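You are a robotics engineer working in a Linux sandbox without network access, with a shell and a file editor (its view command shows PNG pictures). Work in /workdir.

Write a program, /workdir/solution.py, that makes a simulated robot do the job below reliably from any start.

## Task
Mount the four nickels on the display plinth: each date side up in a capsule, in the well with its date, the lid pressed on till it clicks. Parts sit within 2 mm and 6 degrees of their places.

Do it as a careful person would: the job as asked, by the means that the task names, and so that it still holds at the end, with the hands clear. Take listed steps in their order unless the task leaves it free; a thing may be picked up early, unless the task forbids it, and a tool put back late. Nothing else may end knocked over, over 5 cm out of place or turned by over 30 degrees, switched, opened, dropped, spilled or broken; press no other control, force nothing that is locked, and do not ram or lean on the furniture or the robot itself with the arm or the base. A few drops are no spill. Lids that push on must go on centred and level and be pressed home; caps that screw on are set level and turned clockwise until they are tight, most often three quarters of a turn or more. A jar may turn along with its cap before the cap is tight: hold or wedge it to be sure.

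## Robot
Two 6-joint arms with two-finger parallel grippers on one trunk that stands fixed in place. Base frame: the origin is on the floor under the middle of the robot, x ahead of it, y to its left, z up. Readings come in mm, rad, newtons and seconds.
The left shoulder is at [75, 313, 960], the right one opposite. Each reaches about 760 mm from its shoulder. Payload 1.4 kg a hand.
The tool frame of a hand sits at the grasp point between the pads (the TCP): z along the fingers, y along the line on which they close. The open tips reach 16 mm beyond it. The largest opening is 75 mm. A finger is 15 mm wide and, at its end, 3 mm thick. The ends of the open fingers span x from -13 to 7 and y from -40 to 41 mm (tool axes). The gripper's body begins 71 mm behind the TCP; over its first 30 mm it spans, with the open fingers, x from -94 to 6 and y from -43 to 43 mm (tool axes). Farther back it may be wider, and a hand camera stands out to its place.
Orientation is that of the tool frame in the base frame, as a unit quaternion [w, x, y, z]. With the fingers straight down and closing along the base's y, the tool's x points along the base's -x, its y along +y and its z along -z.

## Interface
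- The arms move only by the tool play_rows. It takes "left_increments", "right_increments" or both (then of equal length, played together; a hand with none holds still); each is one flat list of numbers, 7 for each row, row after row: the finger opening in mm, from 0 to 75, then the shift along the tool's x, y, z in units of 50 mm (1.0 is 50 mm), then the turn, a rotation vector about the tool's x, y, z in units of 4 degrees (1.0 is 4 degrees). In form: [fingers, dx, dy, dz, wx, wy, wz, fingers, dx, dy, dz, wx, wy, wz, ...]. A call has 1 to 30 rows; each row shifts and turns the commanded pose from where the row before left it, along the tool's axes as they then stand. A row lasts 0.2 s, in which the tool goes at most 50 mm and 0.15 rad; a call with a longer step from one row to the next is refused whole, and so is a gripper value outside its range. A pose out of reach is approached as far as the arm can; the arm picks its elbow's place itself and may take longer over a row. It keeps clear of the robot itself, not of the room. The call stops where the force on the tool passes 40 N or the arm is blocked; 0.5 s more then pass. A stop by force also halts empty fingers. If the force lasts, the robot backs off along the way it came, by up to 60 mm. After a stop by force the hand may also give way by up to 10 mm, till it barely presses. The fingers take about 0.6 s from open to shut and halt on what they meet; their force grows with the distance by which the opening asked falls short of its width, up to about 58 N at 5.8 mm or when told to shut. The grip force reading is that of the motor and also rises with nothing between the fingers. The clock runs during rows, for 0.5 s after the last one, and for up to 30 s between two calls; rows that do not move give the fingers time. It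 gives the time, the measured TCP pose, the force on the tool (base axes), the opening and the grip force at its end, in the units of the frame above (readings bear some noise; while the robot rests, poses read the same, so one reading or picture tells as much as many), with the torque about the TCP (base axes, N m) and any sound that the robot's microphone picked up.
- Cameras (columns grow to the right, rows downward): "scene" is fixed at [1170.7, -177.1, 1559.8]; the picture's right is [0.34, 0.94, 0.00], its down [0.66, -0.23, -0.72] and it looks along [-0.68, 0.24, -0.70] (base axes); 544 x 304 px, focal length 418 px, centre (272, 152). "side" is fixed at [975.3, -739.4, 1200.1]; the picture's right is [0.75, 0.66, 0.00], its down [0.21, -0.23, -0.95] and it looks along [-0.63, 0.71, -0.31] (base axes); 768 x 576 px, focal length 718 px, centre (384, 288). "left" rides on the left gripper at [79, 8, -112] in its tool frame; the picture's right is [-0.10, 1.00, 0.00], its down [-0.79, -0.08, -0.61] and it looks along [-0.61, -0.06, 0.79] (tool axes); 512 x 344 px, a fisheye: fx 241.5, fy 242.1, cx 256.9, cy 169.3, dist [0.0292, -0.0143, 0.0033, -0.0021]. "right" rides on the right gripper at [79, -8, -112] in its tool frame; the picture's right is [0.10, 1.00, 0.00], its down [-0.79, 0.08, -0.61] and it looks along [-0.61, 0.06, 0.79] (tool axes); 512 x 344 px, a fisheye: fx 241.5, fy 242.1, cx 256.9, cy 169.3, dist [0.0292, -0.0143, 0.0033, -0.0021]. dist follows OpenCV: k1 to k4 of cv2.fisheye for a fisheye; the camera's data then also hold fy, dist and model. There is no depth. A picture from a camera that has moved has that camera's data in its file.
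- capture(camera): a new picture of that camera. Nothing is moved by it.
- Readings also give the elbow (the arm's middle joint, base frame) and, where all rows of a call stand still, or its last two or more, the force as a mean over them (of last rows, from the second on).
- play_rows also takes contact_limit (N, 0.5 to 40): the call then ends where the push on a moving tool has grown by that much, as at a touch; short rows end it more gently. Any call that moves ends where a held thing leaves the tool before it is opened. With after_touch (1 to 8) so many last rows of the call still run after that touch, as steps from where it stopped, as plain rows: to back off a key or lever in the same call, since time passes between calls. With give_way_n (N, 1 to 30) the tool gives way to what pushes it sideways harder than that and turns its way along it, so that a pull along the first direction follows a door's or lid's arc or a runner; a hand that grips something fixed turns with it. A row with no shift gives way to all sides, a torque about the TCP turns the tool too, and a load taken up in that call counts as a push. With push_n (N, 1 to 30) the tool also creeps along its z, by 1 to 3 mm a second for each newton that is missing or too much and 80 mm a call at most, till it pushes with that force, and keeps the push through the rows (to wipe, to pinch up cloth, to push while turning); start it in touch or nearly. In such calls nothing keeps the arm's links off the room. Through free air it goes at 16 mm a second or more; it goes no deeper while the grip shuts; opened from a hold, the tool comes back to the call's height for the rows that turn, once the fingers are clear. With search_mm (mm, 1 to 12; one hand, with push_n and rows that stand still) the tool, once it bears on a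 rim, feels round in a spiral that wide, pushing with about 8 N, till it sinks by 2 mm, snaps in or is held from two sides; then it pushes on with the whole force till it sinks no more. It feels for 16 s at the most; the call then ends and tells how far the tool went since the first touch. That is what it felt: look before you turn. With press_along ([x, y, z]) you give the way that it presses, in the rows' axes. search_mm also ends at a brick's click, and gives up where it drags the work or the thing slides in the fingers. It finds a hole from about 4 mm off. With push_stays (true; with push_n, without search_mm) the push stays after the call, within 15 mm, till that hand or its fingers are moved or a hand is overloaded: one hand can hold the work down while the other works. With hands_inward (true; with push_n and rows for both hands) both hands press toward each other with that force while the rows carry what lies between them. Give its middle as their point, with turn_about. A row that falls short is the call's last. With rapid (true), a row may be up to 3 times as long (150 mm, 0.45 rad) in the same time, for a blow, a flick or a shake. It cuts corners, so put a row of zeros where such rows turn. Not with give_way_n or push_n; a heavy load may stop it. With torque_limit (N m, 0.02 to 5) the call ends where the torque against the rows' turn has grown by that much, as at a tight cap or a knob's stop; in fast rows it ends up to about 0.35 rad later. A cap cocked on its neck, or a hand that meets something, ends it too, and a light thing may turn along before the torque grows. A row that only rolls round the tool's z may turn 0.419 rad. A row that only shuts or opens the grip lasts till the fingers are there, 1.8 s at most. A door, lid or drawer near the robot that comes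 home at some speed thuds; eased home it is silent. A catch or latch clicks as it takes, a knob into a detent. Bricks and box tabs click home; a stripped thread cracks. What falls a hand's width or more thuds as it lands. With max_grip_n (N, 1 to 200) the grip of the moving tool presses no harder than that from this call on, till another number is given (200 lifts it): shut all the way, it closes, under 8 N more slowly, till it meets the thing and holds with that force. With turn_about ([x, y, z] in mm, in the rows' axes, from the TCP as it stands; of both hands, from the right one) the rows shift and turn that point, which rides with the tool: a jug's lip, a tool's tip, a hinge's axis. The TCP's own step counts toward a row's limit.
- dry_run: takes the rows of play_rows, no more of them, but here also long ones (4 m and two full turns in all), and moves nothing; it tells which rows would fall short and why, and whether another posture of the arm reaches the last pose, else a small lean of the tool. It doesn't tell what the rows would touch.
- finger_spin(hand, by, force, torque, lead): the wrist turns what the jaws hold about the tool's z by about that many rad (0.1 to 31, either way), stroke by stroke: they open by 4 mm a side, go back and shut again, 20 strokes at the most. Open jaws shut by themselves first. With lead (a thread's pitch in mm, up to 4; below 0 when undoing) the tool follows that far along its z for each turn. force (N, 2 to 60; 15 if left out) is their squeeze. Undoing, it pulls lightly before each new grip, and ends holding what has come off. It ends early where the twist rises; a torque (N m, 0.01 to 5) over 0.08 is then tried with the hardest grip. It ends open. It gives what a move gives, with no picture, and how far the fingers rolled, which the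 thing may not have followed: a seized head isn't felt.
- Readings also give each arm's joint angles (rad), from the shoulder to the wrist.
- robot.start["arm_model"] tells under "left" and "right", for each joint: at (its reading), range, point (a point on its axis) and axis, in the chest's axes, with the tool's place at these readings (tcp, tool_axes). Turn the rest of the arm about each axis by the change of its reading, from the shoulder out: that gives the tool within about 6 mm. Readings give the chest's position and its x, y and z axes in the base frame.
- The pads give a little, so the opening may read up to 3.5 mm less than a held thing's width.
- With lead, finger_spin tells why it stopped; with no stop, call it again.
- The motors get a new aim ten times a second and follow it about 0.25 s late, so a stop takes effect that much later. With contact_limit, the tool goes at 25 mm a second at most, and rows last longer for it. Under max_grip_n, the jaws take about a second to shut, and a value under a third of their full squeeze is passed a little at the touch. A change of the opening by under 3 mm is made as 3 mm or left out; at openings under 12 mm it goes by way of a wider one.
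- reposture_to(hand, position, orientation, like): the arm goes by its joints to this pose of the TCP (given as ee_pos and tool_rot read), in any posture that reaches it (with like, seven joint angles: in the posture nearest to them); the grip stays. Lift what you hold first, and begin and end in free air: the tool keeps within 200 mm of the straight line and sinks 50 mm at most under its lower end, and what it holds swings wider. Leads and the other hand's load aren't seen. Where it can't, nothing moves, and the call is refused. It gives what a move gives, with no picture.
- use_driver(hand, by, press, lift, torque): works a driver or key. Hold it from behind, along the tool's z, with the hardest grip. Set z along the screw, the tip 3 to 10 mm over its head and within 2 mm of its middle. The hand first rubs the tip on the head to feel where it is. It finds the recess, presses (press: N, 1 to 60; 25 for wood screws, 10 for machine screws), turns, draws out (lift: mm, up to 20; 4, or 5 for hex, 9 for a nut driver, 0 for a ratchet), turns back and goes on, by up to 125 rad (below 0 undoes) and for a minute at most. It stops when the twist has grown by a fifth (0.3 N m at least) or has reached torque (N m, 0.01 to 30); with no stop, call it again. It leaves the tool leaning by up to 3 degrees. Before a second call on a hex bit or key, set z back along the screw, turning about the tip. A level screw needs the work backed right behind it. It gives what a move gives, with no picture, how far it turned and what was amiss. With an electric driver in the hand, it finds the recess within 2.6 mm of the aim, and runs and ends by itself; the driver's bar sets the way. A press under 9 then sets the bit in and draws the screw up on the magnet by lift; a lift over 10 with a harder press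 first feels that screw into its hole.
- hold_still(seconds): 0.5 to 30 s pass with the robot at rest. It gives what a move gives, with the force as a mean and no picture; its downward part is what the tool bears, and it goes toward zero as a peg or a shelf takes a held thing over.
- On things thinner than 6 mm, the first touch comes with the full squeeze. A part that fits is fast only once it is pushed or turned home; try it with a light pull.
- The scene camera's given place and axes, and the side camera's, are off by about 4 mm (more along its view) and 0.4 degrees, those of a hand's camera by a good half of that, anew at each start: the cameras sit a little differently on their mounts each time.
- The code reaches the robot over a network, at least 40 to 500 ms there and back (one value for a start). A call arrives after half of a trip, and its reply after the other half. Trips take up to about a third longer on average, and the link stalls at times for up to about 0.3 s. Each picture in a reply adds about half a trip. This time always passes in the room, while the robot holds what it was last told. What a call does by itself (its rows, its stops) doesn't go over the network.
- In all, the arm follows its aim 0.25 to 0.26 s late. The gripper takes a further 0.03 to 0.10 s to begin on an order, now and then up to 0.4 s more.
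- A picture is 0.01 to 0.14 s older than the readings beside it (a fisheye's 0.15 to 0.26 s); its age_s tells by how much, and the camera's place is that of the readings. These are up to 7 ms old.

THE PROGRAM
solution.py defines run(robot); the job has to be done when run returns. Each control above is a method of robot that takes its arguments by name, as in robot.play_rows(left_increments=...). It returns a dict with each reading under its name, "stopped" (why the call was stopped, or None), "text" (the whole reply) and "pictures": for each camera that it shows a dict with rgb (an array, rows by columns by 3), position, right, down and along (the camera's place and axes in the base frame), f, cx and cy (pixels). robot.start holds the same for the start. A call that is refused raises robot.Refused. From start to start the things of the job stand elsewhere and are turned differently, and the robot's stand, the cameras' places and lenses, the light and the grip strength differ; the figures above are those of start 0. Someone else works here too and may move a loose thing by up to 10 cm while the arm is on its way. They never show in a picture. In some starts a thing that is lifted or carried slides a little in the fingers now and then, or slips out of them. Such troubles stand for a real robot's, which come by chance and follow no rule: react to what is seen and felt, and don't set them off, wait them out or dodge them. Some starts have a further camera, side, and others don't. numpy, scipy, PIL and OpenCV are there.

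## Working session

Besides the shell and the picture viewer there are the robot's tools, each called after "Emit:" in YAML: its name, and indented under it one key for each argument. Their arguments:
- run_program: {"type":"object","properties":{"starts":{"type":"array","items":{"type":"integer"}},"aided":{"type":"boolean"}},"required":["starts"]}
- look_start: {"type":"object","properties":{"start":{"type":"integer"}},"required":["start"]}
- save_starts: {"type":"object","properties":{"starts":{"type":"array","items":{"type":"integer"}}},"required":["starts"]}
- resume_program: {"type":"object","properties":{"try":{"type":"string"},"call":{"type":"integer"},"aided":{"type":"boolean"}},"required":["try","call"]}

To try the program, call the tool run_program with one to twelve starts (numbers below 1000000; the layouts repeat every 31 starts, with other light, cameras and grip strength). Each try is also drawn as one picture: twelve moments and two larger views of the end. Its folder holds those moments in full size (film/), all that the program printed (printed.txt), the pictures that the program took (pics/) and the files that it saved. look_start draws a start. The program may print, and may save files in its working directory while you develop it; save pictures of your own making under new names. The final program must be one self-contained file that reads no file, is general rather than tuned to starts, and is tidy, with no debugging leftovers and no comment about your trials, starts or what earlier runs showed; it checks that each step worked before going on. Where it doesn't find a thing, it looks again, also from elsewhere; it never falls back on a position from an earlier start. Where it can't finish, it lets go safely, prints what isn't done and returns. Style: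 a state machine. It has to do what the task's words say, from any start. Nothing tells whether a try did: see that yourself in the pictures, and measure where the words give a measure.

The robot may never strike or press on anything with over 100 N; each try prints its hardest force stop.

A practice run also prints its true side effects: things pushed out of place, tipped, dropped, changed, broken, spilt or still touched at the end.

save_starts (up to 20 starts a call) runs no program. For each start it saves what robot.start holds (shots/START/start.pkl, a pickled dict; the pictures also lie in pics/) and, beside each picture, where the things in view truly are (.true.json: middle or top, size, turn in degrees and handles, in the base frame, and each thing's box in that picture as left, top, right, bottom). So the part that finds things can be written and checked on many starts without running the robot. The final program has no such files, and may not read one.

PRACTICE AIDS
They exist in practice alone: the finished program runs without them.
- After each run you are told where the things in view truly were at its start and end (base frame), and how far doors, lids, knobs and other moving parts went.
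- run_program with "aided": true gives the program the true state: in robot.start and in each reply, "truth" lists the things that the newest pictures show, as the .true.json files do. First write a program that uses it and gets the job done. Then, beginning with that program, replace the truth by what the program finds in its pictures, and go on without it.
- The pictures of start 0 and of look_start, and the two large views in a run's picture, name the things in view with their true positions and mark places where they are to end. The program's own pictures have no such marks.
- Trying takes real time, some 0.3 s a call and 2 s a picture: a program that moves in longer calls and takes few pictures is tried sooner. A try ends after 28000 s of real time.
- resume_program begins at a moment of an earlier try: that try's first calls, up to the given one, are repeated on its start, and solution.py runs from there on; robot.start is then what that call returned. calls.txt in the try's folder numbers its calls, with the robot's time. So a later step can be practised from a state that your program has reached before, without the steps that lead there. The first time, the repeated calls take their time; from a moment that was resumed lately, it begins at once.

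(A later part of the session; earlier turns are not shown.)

Emit:
run_program:
  starts: [983069,613207,191431,78319,864356,259675,945804,497327,334929,951371,713424,383055]
  aided: false

```text
start 983069: the program ran to its end; ended at 1627 s after 731 calls; force stops 0; side effects: none; picture: runs/062_start983069/film.png
truly, at the start (base frame, mm): display plinth middle [668.0, -15.0, 769.0], turned -96.0 degrees; coin capsule middle [493.0, 297.0, 780.0], turned -80.0 degrees; old nickel middle [491.0, 95.0, 780.0], turned -104.0 degrees; coin capsule middle [502.0, 242.0, 780.0], turned -80.0 degrees; dark war nickel middle [519.0, -1.0, 780.0], turned -79.0 degrees; coin capsule middle [552.0, 307.0, 780.0], turned -80.0 degrees; shiny nickel middle [477.0, 143.0, 780.0], turned -54.0 degrees; coin capsule middle [561.0, 252.0, 780.0], turned -80.0 degrees; modern nickel middle [505.0, 47.0, 780.0], turned -29.0 degrees; capsule lid middle [406.0, -118.0, 781.0], turned -70.0 degrees; capsule lid middle [425.0, -171.0, 781.0], turned -70.0 degrees; capsule lid middle [462.0, -98.0, 781.0], turned -70.0 degrees; capsule lid middle [481.0, -150.0, 781.0], turned -70.0 degrees; capsule board middle [527.0, 274.0, 768.0], turned -80.0 degrees; lid board middle [443.0, -134.0, 771.0], turned -70.0 degrees
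truly, at the end (base frame, mm): display plinth middle [627.0, -6.0, 769.0], turned -103.0 degrees; coin capsule middle [655.0, 64.0, 778.0], turned -126.0 degrees; old nickel middle [655.0, 63.0, 779.0], turned -127.0 degrees; coin capsule middle [644.0, 16.0, 778.0], turned -126.0 degrees; dark war nickel middle [643.0, 16.0, 779.0], turned -97.0 degrees; coin capsule middle [632.0, -32.0, 778.0], turned -141.0 degrees; shiny nickel middle [632.0, -32.0, 779.0], turned -90.0 degrees; coin capsule middle [620.0, -81.0, 778.0], turned -141.0 degrees; modern nickel middle [620.0, -80.0, 779.0], turned -68.0 degrees; capsule lid middle [644.0, 16.0, 781.0], turned -81.0 degrees; capsule lid middle [655.0, 64.0, 781.0], turned -67.0 degrees; capsule lid middle [620.0, -81.0, 781.0], turned -96.0 degrees; capsule lid middle [632.0, -32.0, 781.0], turned -81.0 degrees; capsule board middle [527.0, 274.0, 768.0], turned -80.0 degrees; lid board middle [443.0, -134.0, 771.0], turned -70.0 degrees
truly, parts that move: coin case lid turns from 0 (shut) to 105 (open) degrees: -0 at the start, -0 to -0 on the way, -0 at the end; scale power button slides from 0 (shut) to 2 (open) mm: -0 at the start, -0 to -0 on the way, -0 at the end; scale tare button slides from 0 (shut) to 2 (open) mm: -0 at the start, -0 to -0 on the way, -0 at the end
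All four nickels are mounted.

start 613207: the program ran to its end; ended at 1272 s after 619 calls; force stops 1, the hardest at 40 N; side effects: none; picture: runs/062_start613207/film.png
truly, at the start (base frame, mm): display plinth middle [561.0, 99.0, 769.0], turned -87.0 degrees; coin capsule middle [519.0, 336.0, 780.0], turned -111.0 degrees; old nickel middle [471.0, 135.0, 780.0], turned -126.0 degrees; coin capsule middle [499.0, 283.0, 780.0], turned -111.0 degrees; dark war nickel middle [461.0, 36.0, 780.0], turned -101.0 degrees; coin capsule middle [575.0, 315.0, 780.0], turned -111.0 degrees; shiny nickel middle [476.0, 185.0, 780.0], turned -76.0 degrees; coin capsule middle [556.0, 262.0, 780.0], turned -111.0 degrees; modern nickel middle [466.0, 85.0, 780.0], turned -51.0 degrees; capsule lid middle [514.0, -94.0, 781.0], turned -112.0 degrees; capsule lid middle [493.0, -146.0, 781.0], turned -112.0 degrees; capsule lid middle [569.0, -116.0, 781.0], turned -112.0 degrees; capsule lid middle [548.0, -168.0, 781.0], turned -112.0 degrees; find board middle [456.0, 112.0, 769.0], turned -96.0 degrees; capsule board middle [537.0, 299.0, 768.0], turned -111.0 degrees; lid board middle [531.0, -131.0, 771.0], turned -112.0 degrees
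truly, at the end (base frame, mm): display plinth middle [608.0, 58.0, 769.0], turned -98.0 degrees; coin capsule middle [609.0, -17.0, 778.0], turned -136.0 degrees; old nickel middle [631.0, 130.0, 779.0], turned -92.0 degrees; coin capsule middle [631.0, 130.0, 778.0], turned -105.0 degrees; dark war nickel middle [624.0, 81.0, 779.0], turned -80.0 degrees; coin capsule middle [624.0, 81.0, 778.0], turned -124.0 degrees; shiny nickel middle [616.0, 32.0, 779.0], turned -70.0 degrees; coin capsule middle [616.0, 32.0, 778.0], turned -121.0 degrees; modern nickel middle [608.0, -17.0, 779.0], turned -42.0 degrees; capsule lid middle [631.0, 130.0, 781.0], turned -61.0 degrees; capsule lid middle [609.0, -17.0, 781.0], turned -86.0 degrees; capsule lid middle [624.0, 81.0, 781.0], turned -63.0 degrees; capsule lid middle [616.0, 32.0, 781.0], turned -65.0 degrees; capsule board middle [537.0, 299.0, 768.0], turned -111.0 degrees; find board middle [456.0, 112.0, 769.0], turned -96.0 degrees
truly, parts that move: scale tare button slides from 0 (shut) to 2 (open) mm: -0 at the start, -0 to -0 on the way, -0 at the end; coin case lid turns from 0 (shut) to 105 (open) degrees: -0 at the start, -0 to -0 on the way, -0 at the end; scale power button slides from 0 (shut) to 2 (open) mm: -0 at the start, -0 to -0 on the way, -0 at the end
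The push on the plinth ended early: stopped in row 3 (left hand): the force on the tool passed its limit at 40 N (the readings are from after the stop); the commanded pose is now the measured one
All four nickels are mounted.

start 191431: the program ran to its end; ended at 1095 s after 531 calls; force stops 0; side effects: none; picture: runs/062_start191431/film.png
truly, at the start (base frame, mm): display plinth middle [618.0, -74.0, 769.0], turned 137.0 degrees; coin capsule middle [499.0, 175.0, 780.0], turned -75.0 degrees; old nickel middle [439.0, -18.0, 780.0], turned -125.0 degrees; coin capsule middle [514.0, 121.0, 780.0], turned -75.0 degrees; dark war nickel middle [430.0, -118.0, 780.0], turned -100.0 degrees; coin capsule middle [557.0, 191.0, 780.0], turned -75.0 degrees; shiny nickel middle [443.0, 32.0, 780.0], turned -75.0 degrees; coin capsule middle [572.0, 137.0, 780.0], turned -75.0 degrees; modern nickel middle [434.0, -68.0, 780.0], turned -50.0 degrees; capsule lid middle [412.0, -222.0, 781.0], turned -90.0 degrees; capsule lid middle [412.0, -278.0, 781.0], turned -90.0 degrees; capsule lid middle [472.0, -222.0, 781.0], turned -90.0 degrees; capsule lid middle [472.0, -278.0, 781.0], turned -90.0 degrees; lid board middle [442.0, -250.0, 771.0], turned -90.0 degrees; find board middle [425.0, -42.0, 769.0], turned -95.0 degrees; capsule board middle [536.0, 156.0, 768.0], turned -75.0 degrees
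truly, at the end (base frame, mm): display plinth middle [590.0, -82.0, 769.0], turned 116.0 degrees; coin capsule middle [547.0, -19.0, 778.0], turned -86.0 degrees; old nickel middle [612.0, -153.0, 779.0], turned -158.0 degrees; coin capsule middle [612.0, -154.0, 778.0], turned -118.0 degrees; dark war nickel middle [590.0, -108.0, 779.0], turned -95.0 degrees; coin capsule middle [590.0, -109.0, 778.0], turned -114.0 degrees; shiny nickel middle [568.0, -64.0, 779.0], turned -90.0 degrees; coin capsule middle [568.0, -64.0, 778.0], turned -109.0 degrees; modern nickel middle [547.0, -18.0, 779.0], turned -39.0 degrees; capsule lid middle [612.0, -154.0, 781.0], turned -82.0 degrees; capsule lid middle [547.0, -19.0, 781.0], turned -57.0 degrees; capsule lid middle [568.0, -64.0, 781.0], turned -72.0 degrees; capsule lid middle [590.0, -109.0, 781.0], turned -69.0 degrees; lid board middle [442.0, -250.0, 771.0], turned -90.0 degrees
truly, parts that move: coin case lid turns from 0 (shut) to 105 (open) degrees: -0 at the start, -0 to -0 on the way, -0 at the end; scale tare button slides from 0 (shut) to 2 (open) mm: -0 at the start, -0 to -0 on the way, -0 at the end; scale power button slides from 0 (shut) to 2 (open) mm: -0 at the start, -0 to -0 on the way, -0 at the end
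All four nickels are mounted.

start 78319: the program ran to its end; ended at 1134 s after 556 calls; force stops 0; side effects: none; picture: runs/062_start78319/film.png
truly, at the start (base frame, mm): display plinth middle [625.0, 26.0, 769.0], turned 24.0 degrees; coin capsule middle [427.0, 294.0, 780.0], turned -96.0 degrees; old nickel middle [469.0, 90.0, 780.0], turned -118.0 degrees; coin capsule middle [421.0, 238.0, 780.0], turned -96.0 degrees; dark war nickel middle [472.0, -10.0, 780.0], turned -93.0 degrees; coin capsule middle [486.0, 288.0, 780.0], turned -96.0 degrees; shiny nickel middle [468.0, 140.0, 780.0], turned -68.0 degrees; coin capsule middle [481.0, 232.0, 780.0], turned -96.0 degrees; modern nickel middle [471.0, 40.0, 780.0], turned -43.0 degrees; capsule lid middle [414.0, -158.0, 781.0], turned -50.0 degrees; capsule lid middle [450.0, -202.0, 781.0], turned -50.0 degrees; capsule lid middle [460.0, -120.0, 781.0], turned -50.0 degrees; capsule lid middle [496.0, -163.0, 781.0], turned -50.0 degrees; lid board middle [455.0, -161.0, 771.0], turned -50.0 degrees; capsule board middle [454.0, 263.0, 768.0], turned -96.0 degrees; find board middle [458.0, 65.0, 769.0], turned -88.0 degrees
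truly, at the end (base frame, mm): display plinth middle [628.0, 36.0, 769.0], turned 45.0 degrees; coin capsule middle [672.0, 98.0, 778.0], turned -127.0 degrees; old nickel middle [568.0, -8.0, 779.0], turned -137.0 degrees; coin capsule middle [603.0, 26.0, 778.0], turned -130.0 degrees; dark war nickel middle [603.0, 27.0, 779.0], turned -106.0 degrees; coin capsule middle [567.0, -8.0, 778.0], turned -142.0 degrees; shiny nickel middle [636.0, 62.0, 779.0], turned -93.0 degrees; coin capsule middle [637.0, 62.0, 778.0], turned -132.0 degrees; modern nickel middle [671.0, 97.0, 779.0], turned -51.0 degrees; capsule lid middle [567.0, -8.0, 781.0], turned -58.0 degrees; capsule lid middle [603.0, 26.0, 781.0], turned -38.0 degrees; capsule lid middle [672.0, 98.0, 781.0], turned -41.0 degrees; capsule lid middle [637.0, 62.0, 782.0], turned -35.0 degrees; capsule board middle [454.0, 263.0, 768.0], turned -96.0 degrees; lid board middle [455.0, -161.0, 771.0], turned -50.0 degrees
truly, parts that move: coin case lid turns from 0 (shut) to 105 (open) degrees: -0 at the start, -0 to -0 on the way, -0 at the end; scale power button slides from 0 (shut) to 2 (open) mm: -0 at the start, -0 to -0 on the way, -0 at the end; scale tare button slides from 0 (shut) to 2 (open) mm: -0 at the start, -0 to -0 on the way, -0 at the end
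All four nickels are mounted.

start 864356: the program ran to its end; ended at 1102 s after 623 calls; force stops 0; side effects: none; picture: runs/062_start864356/film.png
truly, at the start (base frame, mm): display plinth middle [612.0, 26.0, 769.0], turned -177.0 degrees; coin capsule middle [532.0, 251.0, 780.0], turned -101.0 degrees; old nickel middle [427.0, 157.0, 780.0], turned -111.0 degrees; coin capsule middle [521.0, 196.0, 780.0], turned -101.0 degrees; dark war nickel middle [442.0, 58.0, 780.0], turned -86.0 degrees; coin capsule middle [591.0, 239.0, 780.0], turned -101.0 degrees; shiny nickel middle [419.0, 206.0, 780.0], turned -61.0 degrees; coin capsule middle [580.0, 184.0, 780.0], turned -101.0 degrees; modern nickel middle [434.0, 107.0, 780.0], turned -36.0 degrees; capsule lid middle [520.0, -96.0, 781.0], turned -117.0 degrees; capsule lid middle [495.0, -146.0, 781.0], turned -117.0 degrees; capsule lid middle [574.0, -123.0, 781.0], turned -117.0 degrees; capsule lid middle [548.0, -173.0, 781.0], turned -117.0 degrees; find board middle [419.0, 130.0, 769.0], turned -81.0 degrees
truly, at the end (base frame, mm): display plinth middle [616.0, 14.0, 769.0], turned 169.0 degrees; coin capsule middle [589.0, 7.0, 778.0], turned -64.0 degrees; old nickel middle [686.0, -11.0, 779.0], turned -69.0 degrees; coin capsule middle [638.0, -2.0, 778.0], turned -63.0 degrees; dark war nickel middle [637.0, -2.0, 779.0], turned -32.0 degrees; coin capsule middle [687.0, -11.0, 778.0], turned -78.0 degrees; shiny nickel middle [589.0, 8.0, 779.0], turned -5.0 degrees; coin capsule middle [540.0, 16.0, 778.0], turned -57.0 degrees; modern nickel middle [540.0, 17.0, 779.0], turned 26.0 degrees; capsule lid middle [589.0, 7.0, 781.0], turned -43.0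 degrees; capsule lid middle [638.0, -2.0, 781.0], turned -44.0 degrees; capsule lid middle [687.0, -11.0, 781.0], turned -44.0 degrees; capsule lid middle [540.0, 16.0, 781.0], turned -20.0 degrees; find board middle [419.0, 130.0, 769.0], turned -81.0 degrees; capsule board middle [556.0, 218.0, 768.0], turned -101.0 degrees
truly, parts that move: scale tare button slides from 0 (shut) to 2 (open) mm: -0 at the start, -0 to -0 on the way, -0 at the end; coin case lid turns from 0 (shut) to 105 (open) degrees: -0 at the start, -0 to -0 on the way, -0 at the end; scale power button slides from 0 (shut) to 2 (open) mm: -0 at the start, -0 to -0 on the way, -0 at the end
All four nickels are mounted.

start 259675: the program ran to its end; ended at 1029 s after 481 calls; force stops 0; side effects: none; picture: runs/062_start259675/film.png
truly, at the start (base frame, mm): display plinth middle [550.0, -99.0, 769.0], turned -18.0 degrees; coin capsule middle [457.0, 152.0, 780.0], turned -89.0 degrees; old nickel middle [386.0, -5.0, 780.0], turned -118.0 degrees; coin capsule middle [458.0, 96.0, 780.0], turned -89.0 degrees; dark war nickel middle [389.0, -105.0, 780.0], turned -93.0 degrees; coin capsule middle [517.0, 153.0, 780.0], turned -89.0 degrees; shiny nickel middle [384.0, 45.0, 780.0], turned -68.0 degrees; coin capsule middle [518.0, 97.0, 780.0], turned -89.0 degrees; modern nickel middle [387.0, -55.0, 780.0], turned -43.0 degrees; capsule lid middle [372.0, -219.0, 781.0], turned -92.0 degrees; capsule lid middle [371.0, -275.0, 781.0], turned -92.0 degrees; capsule lid middle [432.0, -221.0, 781.0], turned -92.0 degrees; capsule lid middle [431.0, -277.0, 781.0], turned -92.0 degrees; lid board middle [402.0, -248.0, 771.0], turned -92.0 degrees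; find board middle [374.0, -31.0, 769.0], turned -88.0 degrees; capsule board middle [488.0, 124.0, 768.0], turned -89.0 degrees
truly, at the end (base frame, mm): display plinth middle [539.0, -174.0, 769.0], turned -30.0 degrees; coin capsule middle [567.0, -175.0, 778.0], turned -132.0 degrees; old nickel middle [480.0, -125.0, 779.0], turned -137.0 degrees; coin capsule middle [610.0, -201.0, 778.0], turned -124.0 degrees; dark war nickel middle [524.0, -150.0, 779.0], turned -95.0 degrees; coin capsule middle [524.0, -150.0, 778.0], turned -129.0 degrees; shiny nickel middle [567.0, -175.0, 779.0], turned -98.0 degrees; coin capsule middle [480.0, -124.0, 778.0], turned -126.0 degrees; modern nickel middle [610.0, -201.0, 779.0], turned -65.0 degrees; capsule lid middle [567.0, -175.0, 781.0], turned -84.0 degrees; capsule lid middle [610.0, -201.0, 781.0], turned -75.0 degrees; capsule lid middle [480.0, -124.0, 781.0], turned -79.0 degrees; capsule lid middle [524.0, -150.0, 781.0], turned -73.0 degrees; lid board middle [402.0, -248.0, 771.0], turned -92.0 degrees; capsule board middle [488.0, 124.0, 768.0], turned -89.0 degrees
truly, parts that move: coin case lid turns from 0 (shut) to 105 (open) degrees: -0 at the start, -0 to -0 on the way, -0 at the end; scale tare button slides from 0 (shut) to 2 (open) mm: -0 at the start, -0 to -0 on the way, -0 at the end; scale power button slides from 0 (shut) to 2 (open) mm: -0 at the start, -0 to -0 on the way, -0 at the end
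All four nickels are mounted.

start 945804: the program ran to its end; ended at 715 s after 369 calls; force stops 0; side effects: none; picture: runs/062_start945804/film.png
truly, at the start (base frame, mm): display plinth middle [481.0, 89.0, 769.0], turned 71.0 degrees; coin capsule middle [380.0, 346.0, 780.0], turned -105.0 degrees; old nickel middle [366.0, 141.0, 780.0], turned -125.0 degrees; coin capsule middle [366.0, 292.0, 780.0], turned -105.0 degrees; dark war nickel middle [358.0, 42.0, 780.0], turned -100.0 degrees; coin capsule middle [438.0, 331.0, 780.0], turned -105.0 degrees; shiny nickel middle [370.0, 191.0, 780.0], turned -75.0 degrees; coin capsule middle [424.0, 277.0, 780.0], turned -105.0 degrees; modern nickel middle [362.0, 92.0, 780.0], turned -50.0 degrees; capsule lid middle [326.0, -65.0, 781.0], turned -95.0 degrees; capsule lid middle [321.0, -121.0, 781.0], turned -95.0 degrees; capsule lid middle [385.0, -71.0, 781.0], turned -95.0 degrees; capsule lid middle [380.0, -126.0, 781.0], turned -95.0 degrees; find board middle [352.0, 117.0, 769.0], turned -95.0 degrees; lid board middle [353.0, -96.0, 771.0], turned -95.0 degrees; capsule board middle [402.0, 311.0, 768.0], turned -105.0 degrees
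truly, at the end (base frame, mm): display plinth middle [481.0, 89.0, 769.0], turned 71.0 degrees; coin capsule middle [462.0, 70.0, 778.0], turned -141.0 degrees; old nickel middle [446.0, 22.0, 779.0], turned -129.0 degrees; coin capsule middle [446.0, 23.0, 778.0], turned -133.0 degrees; dark war nickel middle [462.0, 69.0, 779.0], turned -93.0 degrees; coin capsule middle [495.0, 164.0, 778.0], turned -130.0 degrees; shiny nickel middle [479.0, 117.0, 779.0], turned -67.0 degrees; coin capsule middle [479.0, 117.0, 778.0], turned -117.0 degrees; modern nickel middle [495.0, 164.0, 779.0], turned -38.0 degrees; capsule lid middle [446.0, 23.0, 781.0], turned -76.0 degrees; capsule lid middle [479.0, 117.0, 781.0], turned -62.0 degrees; capsule lid middle [462.0, 70.0, 781.0], turned -78.0 degrees; capsule lid middle [495.0, 164.0, 781.0], turned -62.0 degrees; capsule board middle [402.0, 311.0, 768.0], turned -105.0 degrees; find board middle [352.0, 117.0, 769.0], turned -95.0 degrees; lid board middle [353.0, -96.0, 771.0], turned -95.0 degrees
truly, parts that move: large loupe lens turns from 0 (shut) to -170 (open) degrees: -145 at the start, -145 to -145 on the way, -145 at the end; coin case lid turns from 0 (shut) to 105 (open) degrees: -0 at the start, -0 to -0 on the way, -0 at the end; scale power button slides from 0 (shut) to 2 (open) mm: -0 at the start, -0 to -0 on the way, -0 at the end; scale tare button slides from 0 (shut) to 2 (open) mm: -0 at the start, -0 to -0 on the way, -0 at the end
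All four nickels are mounted.

start 497327: the program ran to its end; ended at 766 s after 352 calls; force stops 0; side effects: none; picture: runs/062_start497327/film.png
truly, at the start (base frame, mm): display plinth middle [481.0, 89.0, 769.0], turned 71.0 degrees; coin capsule middle [380.0, 346.0, 780.0], turned -105.0 degrees; old nickel middle [366.0, 141.0, 780.0], turned -125.0 degrees; coin capsule middle [366.0, 292.0, 780.0], turned -105.0 degrees; dark war nickel middle [358.0, 42.0, 780.0], turned -100.0 degrees; coin capsule middle [438.0, 331.0, 780.0], turned -105.0 degrees; shiny nickel middle [370.0, 191.0, 780.0], turned -75.0 degrees; coin capsule middle [424.0, 277.0, 780.0], turned -105.0 degrees; modern nickel middle [362.0, 92.0, 780.0], turned -50.0 degrees; capsule lid middle [326.0, -65.0, 781.0], turned -95.0 degrees; capsule lid middle [321.0, -121.0, 781.0], turned -95.0 degrees; capsule lid middle [385.0, -71.0, 781.0], turned -95.0 degrees; capsule lid middle [380.0, -126.0, 781.0], turned -95.0 degrees; lid board middle [353.0, -96.0, 771.0], turned -95.0 degrees; capsule board middle [402.0, 311.0, 768.0], turned -105.0 degrees; find board middle [352.0, 117.0, 769.0], turned -95.0 degrees
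truly, at the end (base frame, mm): display plinth middle [481.0, 89.0, 769.0], turned 71.0 degrees; coin capsule middle [462.0, 70.0, 778.0], turned -134.0 degrees; old nickel middle [446.0, 22.0, 779.0], turned -132.0 degrees; coin capsule middle [446.0, 23.0, 778.0], turned -133.0 degrees; dark war nickel middle [462.0, 70.0, 779.0], turned -85.0 degrees; coin capsule middle [495.0, 164.0, 778.0], turned -123.0 degrees; shiny nickel middle [479.0, 117.0, 779.0], turned -72.0 degrees; coin capsule middle [479.0, 117.0, 778.0], turned -119.0 degrees; modern nickel middle [495.0, 164.0, 779.0], turned -29.0 degrees; capsule lid middle [446.0, 23.0, 781.0], turned -77.0 degrees; capsule lid middle [479.0, 117.0, 781.0], turned -62.0 degrees; capsule lid middle [462.0, 70.0, 781.0], turned -77.0 degrees; capsule lid middle [495.0, 164.0, 781.0], turned -62.0 degrees; capsule board middle [402.0, 311.0, 768.0], turned -105.0 degrees; find board middle [352.0, 117.0, 769.0], turned -95.0 degrees; lid board middle [353.0, -96.0, 771.0], turned -95.0 degrees
truly, parts that move: coin case lid turns from 0 (shut) to 105 (open) degrees: -0 at the start, -0 to -0 on the way, -0 at the end; scale power button slides from 0 (shut) to 2 (open) mm: -0 at the start, -0 to -0 on the way, -0 at the end; scale tare button slides from 0 (shut) to 2 (open) mm: -0 at the start, -0 to -0 on the way, -0 at the end
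All four nickels are mounted.

start 334929: the program ran to its end; ended at 896 s after 449 calls; force stops 0; side effects: none; picture: runs/062_start334929/film.png
truly, at the start (base frame, mm): display plinth middle [634.0, 153.0, 769.0], turned 24.0 degrees; coin capsule middle [455.0, 355.0, 780.0], turned -56.0 degrees; old nickel middle [427.0, 180.0, 780.0], turned -93.0 degrees; coin capsule middle [486.0, 309.0, 780.0], turned -56.0 degrees; dark war nickel middle [473.0, 91.0, 780.0], turned -68.0 degrees; coin capsule middle [504.0, 389.0, 780.0], turned -56.0 degrees; shiny nickel middle [405.0, 225.0, 780.0], turned -43.0 degrees; coin capsule middle [536.0, 342.0, 780.0], turned -56.0 degrees; modern nickel middle [450.0, 136.0, 780.0], turned -18.0 degrees; capsule lid middle [373.0, -38.0, 781.0], turned -75.0 degrees; capsule lid middle [387.0, -92.0, 781.0], turned -75.0 degrees; capsule lid middle [431.0, -23.0, 781.0], turned -75.0 degrees; capsule lid middle [445.0, -77.0, 781.0], turned -75.0 degrees; find board middle [428.0, 153.0, 769.0], turned -63.0 degrees; capsule board middle [495.0, 349.0, 768.0], turned -56.0 degrees; lid board middle [409.0, -57.0, 771.0], turned -75.0 degrees
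truly, at the end (base frame, mm): display plinth middle [613.0, 160.0, 769.0], turned 39.0 degrees; coin capsule middle [663.0, 216.0, 778.0], turned -74.0 degrees; old nickel middle [548.0, 123.0, 779.0], turned -99.0 degrees; coin capsule middle [624.0, 185.0, 778.0], turned -74.0 degrees; dark war nickel middle [586.0, 154.0, 779.0], turned -69.0 degrees; coin capsule middle [586.0, 154.0, 778.0], turned -99.0 degrees; shiny nickel middle [624.0, 185.0, 779.0], turned -45.0 degrees; coin capsule middle [547.0, 123.0, 778.0], turned -89.0 degrees; modern nickel middle [663.0, 216.0, 779.0], turned -16.0 degrees; capsule lid middle [663.0, 216.0, 781.0], turned -43.0 degrees; capsule lid middle [586.0, 154.0, 781.0], turned -51.0 degrees; capsule lid middle [624.0, 185.0, 781.0], turned -56.0 degrees; capsule lid middle [547.0, 123.0, 781.0], turned -65.0 degrees; capsule board middle [495.0, 349.0, 768.0], turned -56.0 degrees; find board middle [428.0, 153.0, 769.0], turned -63.0 degrees; coin case lid middle [663.0, 350.0, 785.0], turned to -0.0 degrees (shut 0.0, open 105.0)
truly, parts that move: coin case lid turns from 0 (shut) to 105 (open) degrees: -0 at the start, -0 to -0 on the way, -0 at the end; scale tare button slides from 0 (shut) to 2 (open) mm: -0 at the start, -0 to -0 on the way, -0 at the end
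All four nickels are mounted.

start 951371: the program ran to its end; ended at 1101 s after 560 calls; force stops 0; side effects: none; picture: runs/062_start951371/film.png
truly, at the start (base frame, mm): display plinth middle [662.0, 15.0, 769.0], turned 162.0 degrees; coin capsule middle [521.0, 263.0, 780.0], turned -65.0 degrees; old nickel middle [459.0, 80.0, 780.0], turned -133.0 degrees; coin capsule middle [545.0, 212.0, 780.0], turned -65.0 degrees; dark war nickel middle [436.0, -18.0, 780.0], turned -108.0 degrees; coin capsule middle [576.0, 288.0, 780.0], turned -65.0 degrees; shiny nickel middle [471.0, 128.0, 780.0], turned -83.0 degrees; coin capsule middle [599.0, 237.0, 780.0], turned -65.0 degrees; modern nickel middle [448.0, 31.0, 780.0], turned -58.0 degrees; capsule lid middle [414.0, -138.0, 781.0], turned -61.0 degrees; capsule lid middle [441.0, -187.0, 781.0], turned -61.0 degrees; capsule lid middle [466.0, -108.0, 781.0], turned -61.0 degrees; capsule lid middle [494.0, -157.0, 781.0], turned -61.0 degrees; lid board middle [454.0, -147.0, 771.0], turned -61.0 degrees; find board middle [442.0, 58.0, 769.0], turned -103.0 degrees; capsule board middle [560.0, 250.0, 768.0], turned -65.0 degrees
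truly, at the end (base frame, mm): display plinth middle [628.0, 24.0, 769.0], turned 147.0 degrees; coin capsule middle [600.0, 27.0, 778.0], turned -55.0 degrees; old nickel middle [682.0, -28.0, 779.0], turned -122.0 degrees; coin capsule middle [559.0, 54.0, 778.0], turned -56.0 degrees; dark war nickel middle [641.0, 0.0, 779.0], turned -74.0 degrees; coin capsule middle [683.0, -28.0, 778.0], turned -86.0 degrees; shiny nickel middle [600.0, 27.0, 779.0], turned -59.0 degrees; coin capsule middle [641.0, 0.0, 778.0], turned -69.0 degrees; modern nickel middle [558.0, 54.0, 779.0], turned -33.0 degrees; capsule lid middle [600.0, 27.0, 781.0], turned -8.0 degrees; capsule lid middle [683.0, -28.0, 781.0], turned -24.0 degrees; capsule lid middle [559.0, 54.0, 781.0], turned -10.0 degrees; capsule lid middle [641.0, 0.0, 781.0], turned -21.0 degrees; lid board middle [454.0, -147.0, 771.0], turned -61.0 degrees; capsule board middle [560.0, 250.0, 768.0], turned -65.0 degrees
truly, parts that move: scale tare button slides from 0 (shut) to 2 (open) mm: -0 at the start, -0 to -0 on the way, -0 at the end; coin case lid turns from 0 (shut) to 105 (open) degrees: -0 at the start, -0 to -0 on the way, -0 at the end; scale power button slides from 0 (shut) to 2 (open) mm: -0 at the start, -0 to -0 on the way, -0 at the end
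All four nickels are mounted.

start 713424: the program ran to its end; ended at 1106 s after 563 calls; force stops 0; side effects: none; picture: runs/062_start713424/film.png
truly, at the start (base frame, mm): display plinth middle [616.0, 78.0, 769.0], turned -166.0 degrees; coin capsule middle [477.0, 241.0, 780.0], turned -64.0 degrees; old nickel middle [377.0, 102.0, 780.0], turned -127.0 degrees; coin capsule middle [501.0, 190.0, 780.0], turned -64.0 degrees; dark war nickel middle [364.0, 3.0, 780.0], turned -102.0 degrees; coin capsule middle [531.0, 267.0, 780.0], turned -64.0 degrees; shiny nickel middle [383.0, 152.0, 780.0], turned -77.0 degrees; coin capsule middle [555.0, 216.0, 780.0], turned -64.0 degrees; modern nickel middle [370.0, 53.0, 780.0], turned -52.0 degrees; capsule lid middle [462.0, -91.0, 781.0], turned -62.0 degrees; capsule lid middle [488.0, -140.0, 781.0], turned -62.0 degrees; capsule lid middle [515.0, -63.0, 781.0], turned -62.0 degrees; capsule lid middle [541.0, -113.0, 781.0], turned -62.0 degrees; capsule board middle [516.0, 229.0, 768.0], turned -64.0 degrees
truly, at the end (base frame, mm): display plinth middle [592.0, 70.0, 769.0], turned -161.0 degrees; coin capsule middle [666.0, 84.0, 778.0], turned -93.0 degrees; old nickel middle [665.0, 84.0, 779.0], turned -131.0 degrees; coin capsule middle [619.0, 67.0, 778.0], turned -88.0 degrees; dark war nickel middle [618.0, 68.0, 779.0], turned -103.0 degrees; coin capsule middle [572.0, 51.0, 778.0], turned -118.0 degrees; shiny nickel middle [571.0, 51.0, 779.0], turned -106.0 degrees; coin capsule middle [526.0, 34.0, 778.0], turned -109.0 degrees; modern nickel middle [526.0, 35.0, 779.0], turned -73.0 degrees; capsule lid middle [666.0, 84.0, 781.0], turned -64.0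 degrees; capsule lid middle [572.0, 51.0, 782.0], turned -71.0 degrees; capsule lid middle [526.0, 34.0, 781.0], turned -79.0 degrees; capsule lid middle [619.0, 67.0, 781.0], turned -46.0 degrees; capsule board middle [516.0, 229.0, 768.0], turned -64.0 degrees
truly, parts that move: coin case lid turns from 0 (shut) to 105 (open) degrees: -0 at the start, -0 to -0 on the way, -0 at the end; scale tare button slides from 0 (shut) to 2 (open) mm: -0 at the start, -0 to -0 on the way, -0 at the end; scale power button slides from 0 (shut) to 2 (open) mm: -0 at the start, -0 to -0 on the way, -0 at the end
All four nickels are mounted.

start 383055: the program ran to its end; ended at 909 s after 455 calls; force stops 0; side effects: none; picture: runs/062_start383055/film.png
truly, at the start (base frame, mm): display plinth middle [550.0, -99.0, 769.0], turned -18.0 degrees; coin capsule middle [457.0, 152.0, 780.0], turned -89.0 degrees; old nickel middle [386.0, -5.0, 780.0], turned -118.0 degrees; coin capsule middle [458.0, 96.0, 780.0], turned -89.0 degrees; dark war nickel middle [389.0, -105.0, 780.0], turned -93.0 degrees; coin capsule middle [517.0, 153.0, 780.0], turned -89.0 degrees; shiny nickel middle [384.0, 45.0, 780.0], turned -68.0 degrees; coin capsule middle [518.0, 97.0, 780.0], turned -89.0 degrees; modern nickel middle [387.0, -55.0, 780.0], turned -43.0 degrees; capsule lid middle [372.0, -219.0, 781.0], turned -92.0 degrees; capsule lid middle [371.0, -275.0, 781.0], turned -92.0 degrees; capsule lid middle [432.0, -221.0, 781.0], turned -92.0 degrees; capsule lid middle [431.0, -277.0, 781.0], turned -92.0 degrees; lid board middle [402.0, -248.0, 771.0], turned -92.0 degrees; find board middle [374.0, -31.0, 769.0], turned -88.0 degrees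; capsule board middle [488.0, 124.0, 768.0], turned -89.0 degrees
truly, at the end (base frame, mm): display plinth middle [531.0, -117.0, 769.0], turned -40.0 degrees; coin capsule middle [482.0, -59.0, 778.0], turned -101.0 degrees; old nickel middle [483.0, -59.0, 779.0], turned -107.0 degrees; coin capsule middle [597.0, -156.0, 778.0], turned -122.0 degrees; dark war nickel middle [520.0, -91.0, 779.0], turned -90.0 degrees; coin capsule middle [558.0, -124.0, 778.0], turned -135.0 degrees; shiny nickel middle [558.0, -123.0, 779.0], turned -94.0 degrees; coin capsule middle [520.0, -91.0, 778.0], turned -123.0 degrees; modern nickel middle [597.0, -157.0, 779.0], turned -65.0 degrees; capsule lid middle [482.0, -59.0, 781.0], turned -69.0 degrees; capsule lid middle [597.0, -156.0, 781.0], turned -72.0 degrees; capsule lid middle [520.0, -91.0, 781.0], turned -75.0 degrees; capsule lid middle [558.0, -124.0, 781.0], turned -71.0 degrees; lid board middle [402.0, -248.0, 771.0], turned -92.0 degrees; capsule board middle [488.0, 124.0, 768.0], turned -89.0 degrees
truly, parts that move: coin case lid turns from 0 (shut) to 105 (open) degrees: -0 at the start, -0 to -0 on the way, -0 at the end; scale tare button slides from 0 (shut) to 2 (open) mm: -0 at the start, -0 to -0 on the way, -0 at the end; scale power button slides from 0 (shut) to 2 (open) mm: -0 at the start, -0 to -0 on the way, -0 at the end
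All four nickels are mounted.
```

```bash
cd /workdir; cmp solution.py w/sol_062.py && echo same; python w/lint.py solution.py; wc solution.py; ls runs | tail -15; ls runs/062_start613207 runs/062_start259675; cat runs/062_start613207/printed.txt | tail -40; echo ------; cat runs/062_start259675/printed.txt | tail -40
```

```text
same
unknown attrs ['Refused', '__name__', 'as_matrix', 'as_quat', 'as_rotvec', 'at', 'capture', 'lstsq', 'norm', 'pinv', 'play_rows', 'reposture_to', 'svd']
unused ['run']
  2027  12731 106969 solution.py
061_start29
061_start32
061_start9
062_start191431
062_start259675
062_start334929
062_start383055
062_start497327
062_start613207
062_start713424
062_start78319
062_start864356
062_start945804
062_start951371
062_start983069
runs/062_start259675:
calls.txt
film
film.png
pics
printed.txt
solution.py

runs/062_start613207:
calls.txt
film
film.png
pics
printed.txt
solution.py
The push on the plinth ended early: stopped in row 3 (left hand): the force on the tool passed its limit at 40 N (the readings are from after the stop); the commanded pose is now the measured one
All four nickels are mounted.
------
All four nickels are mounted.
```

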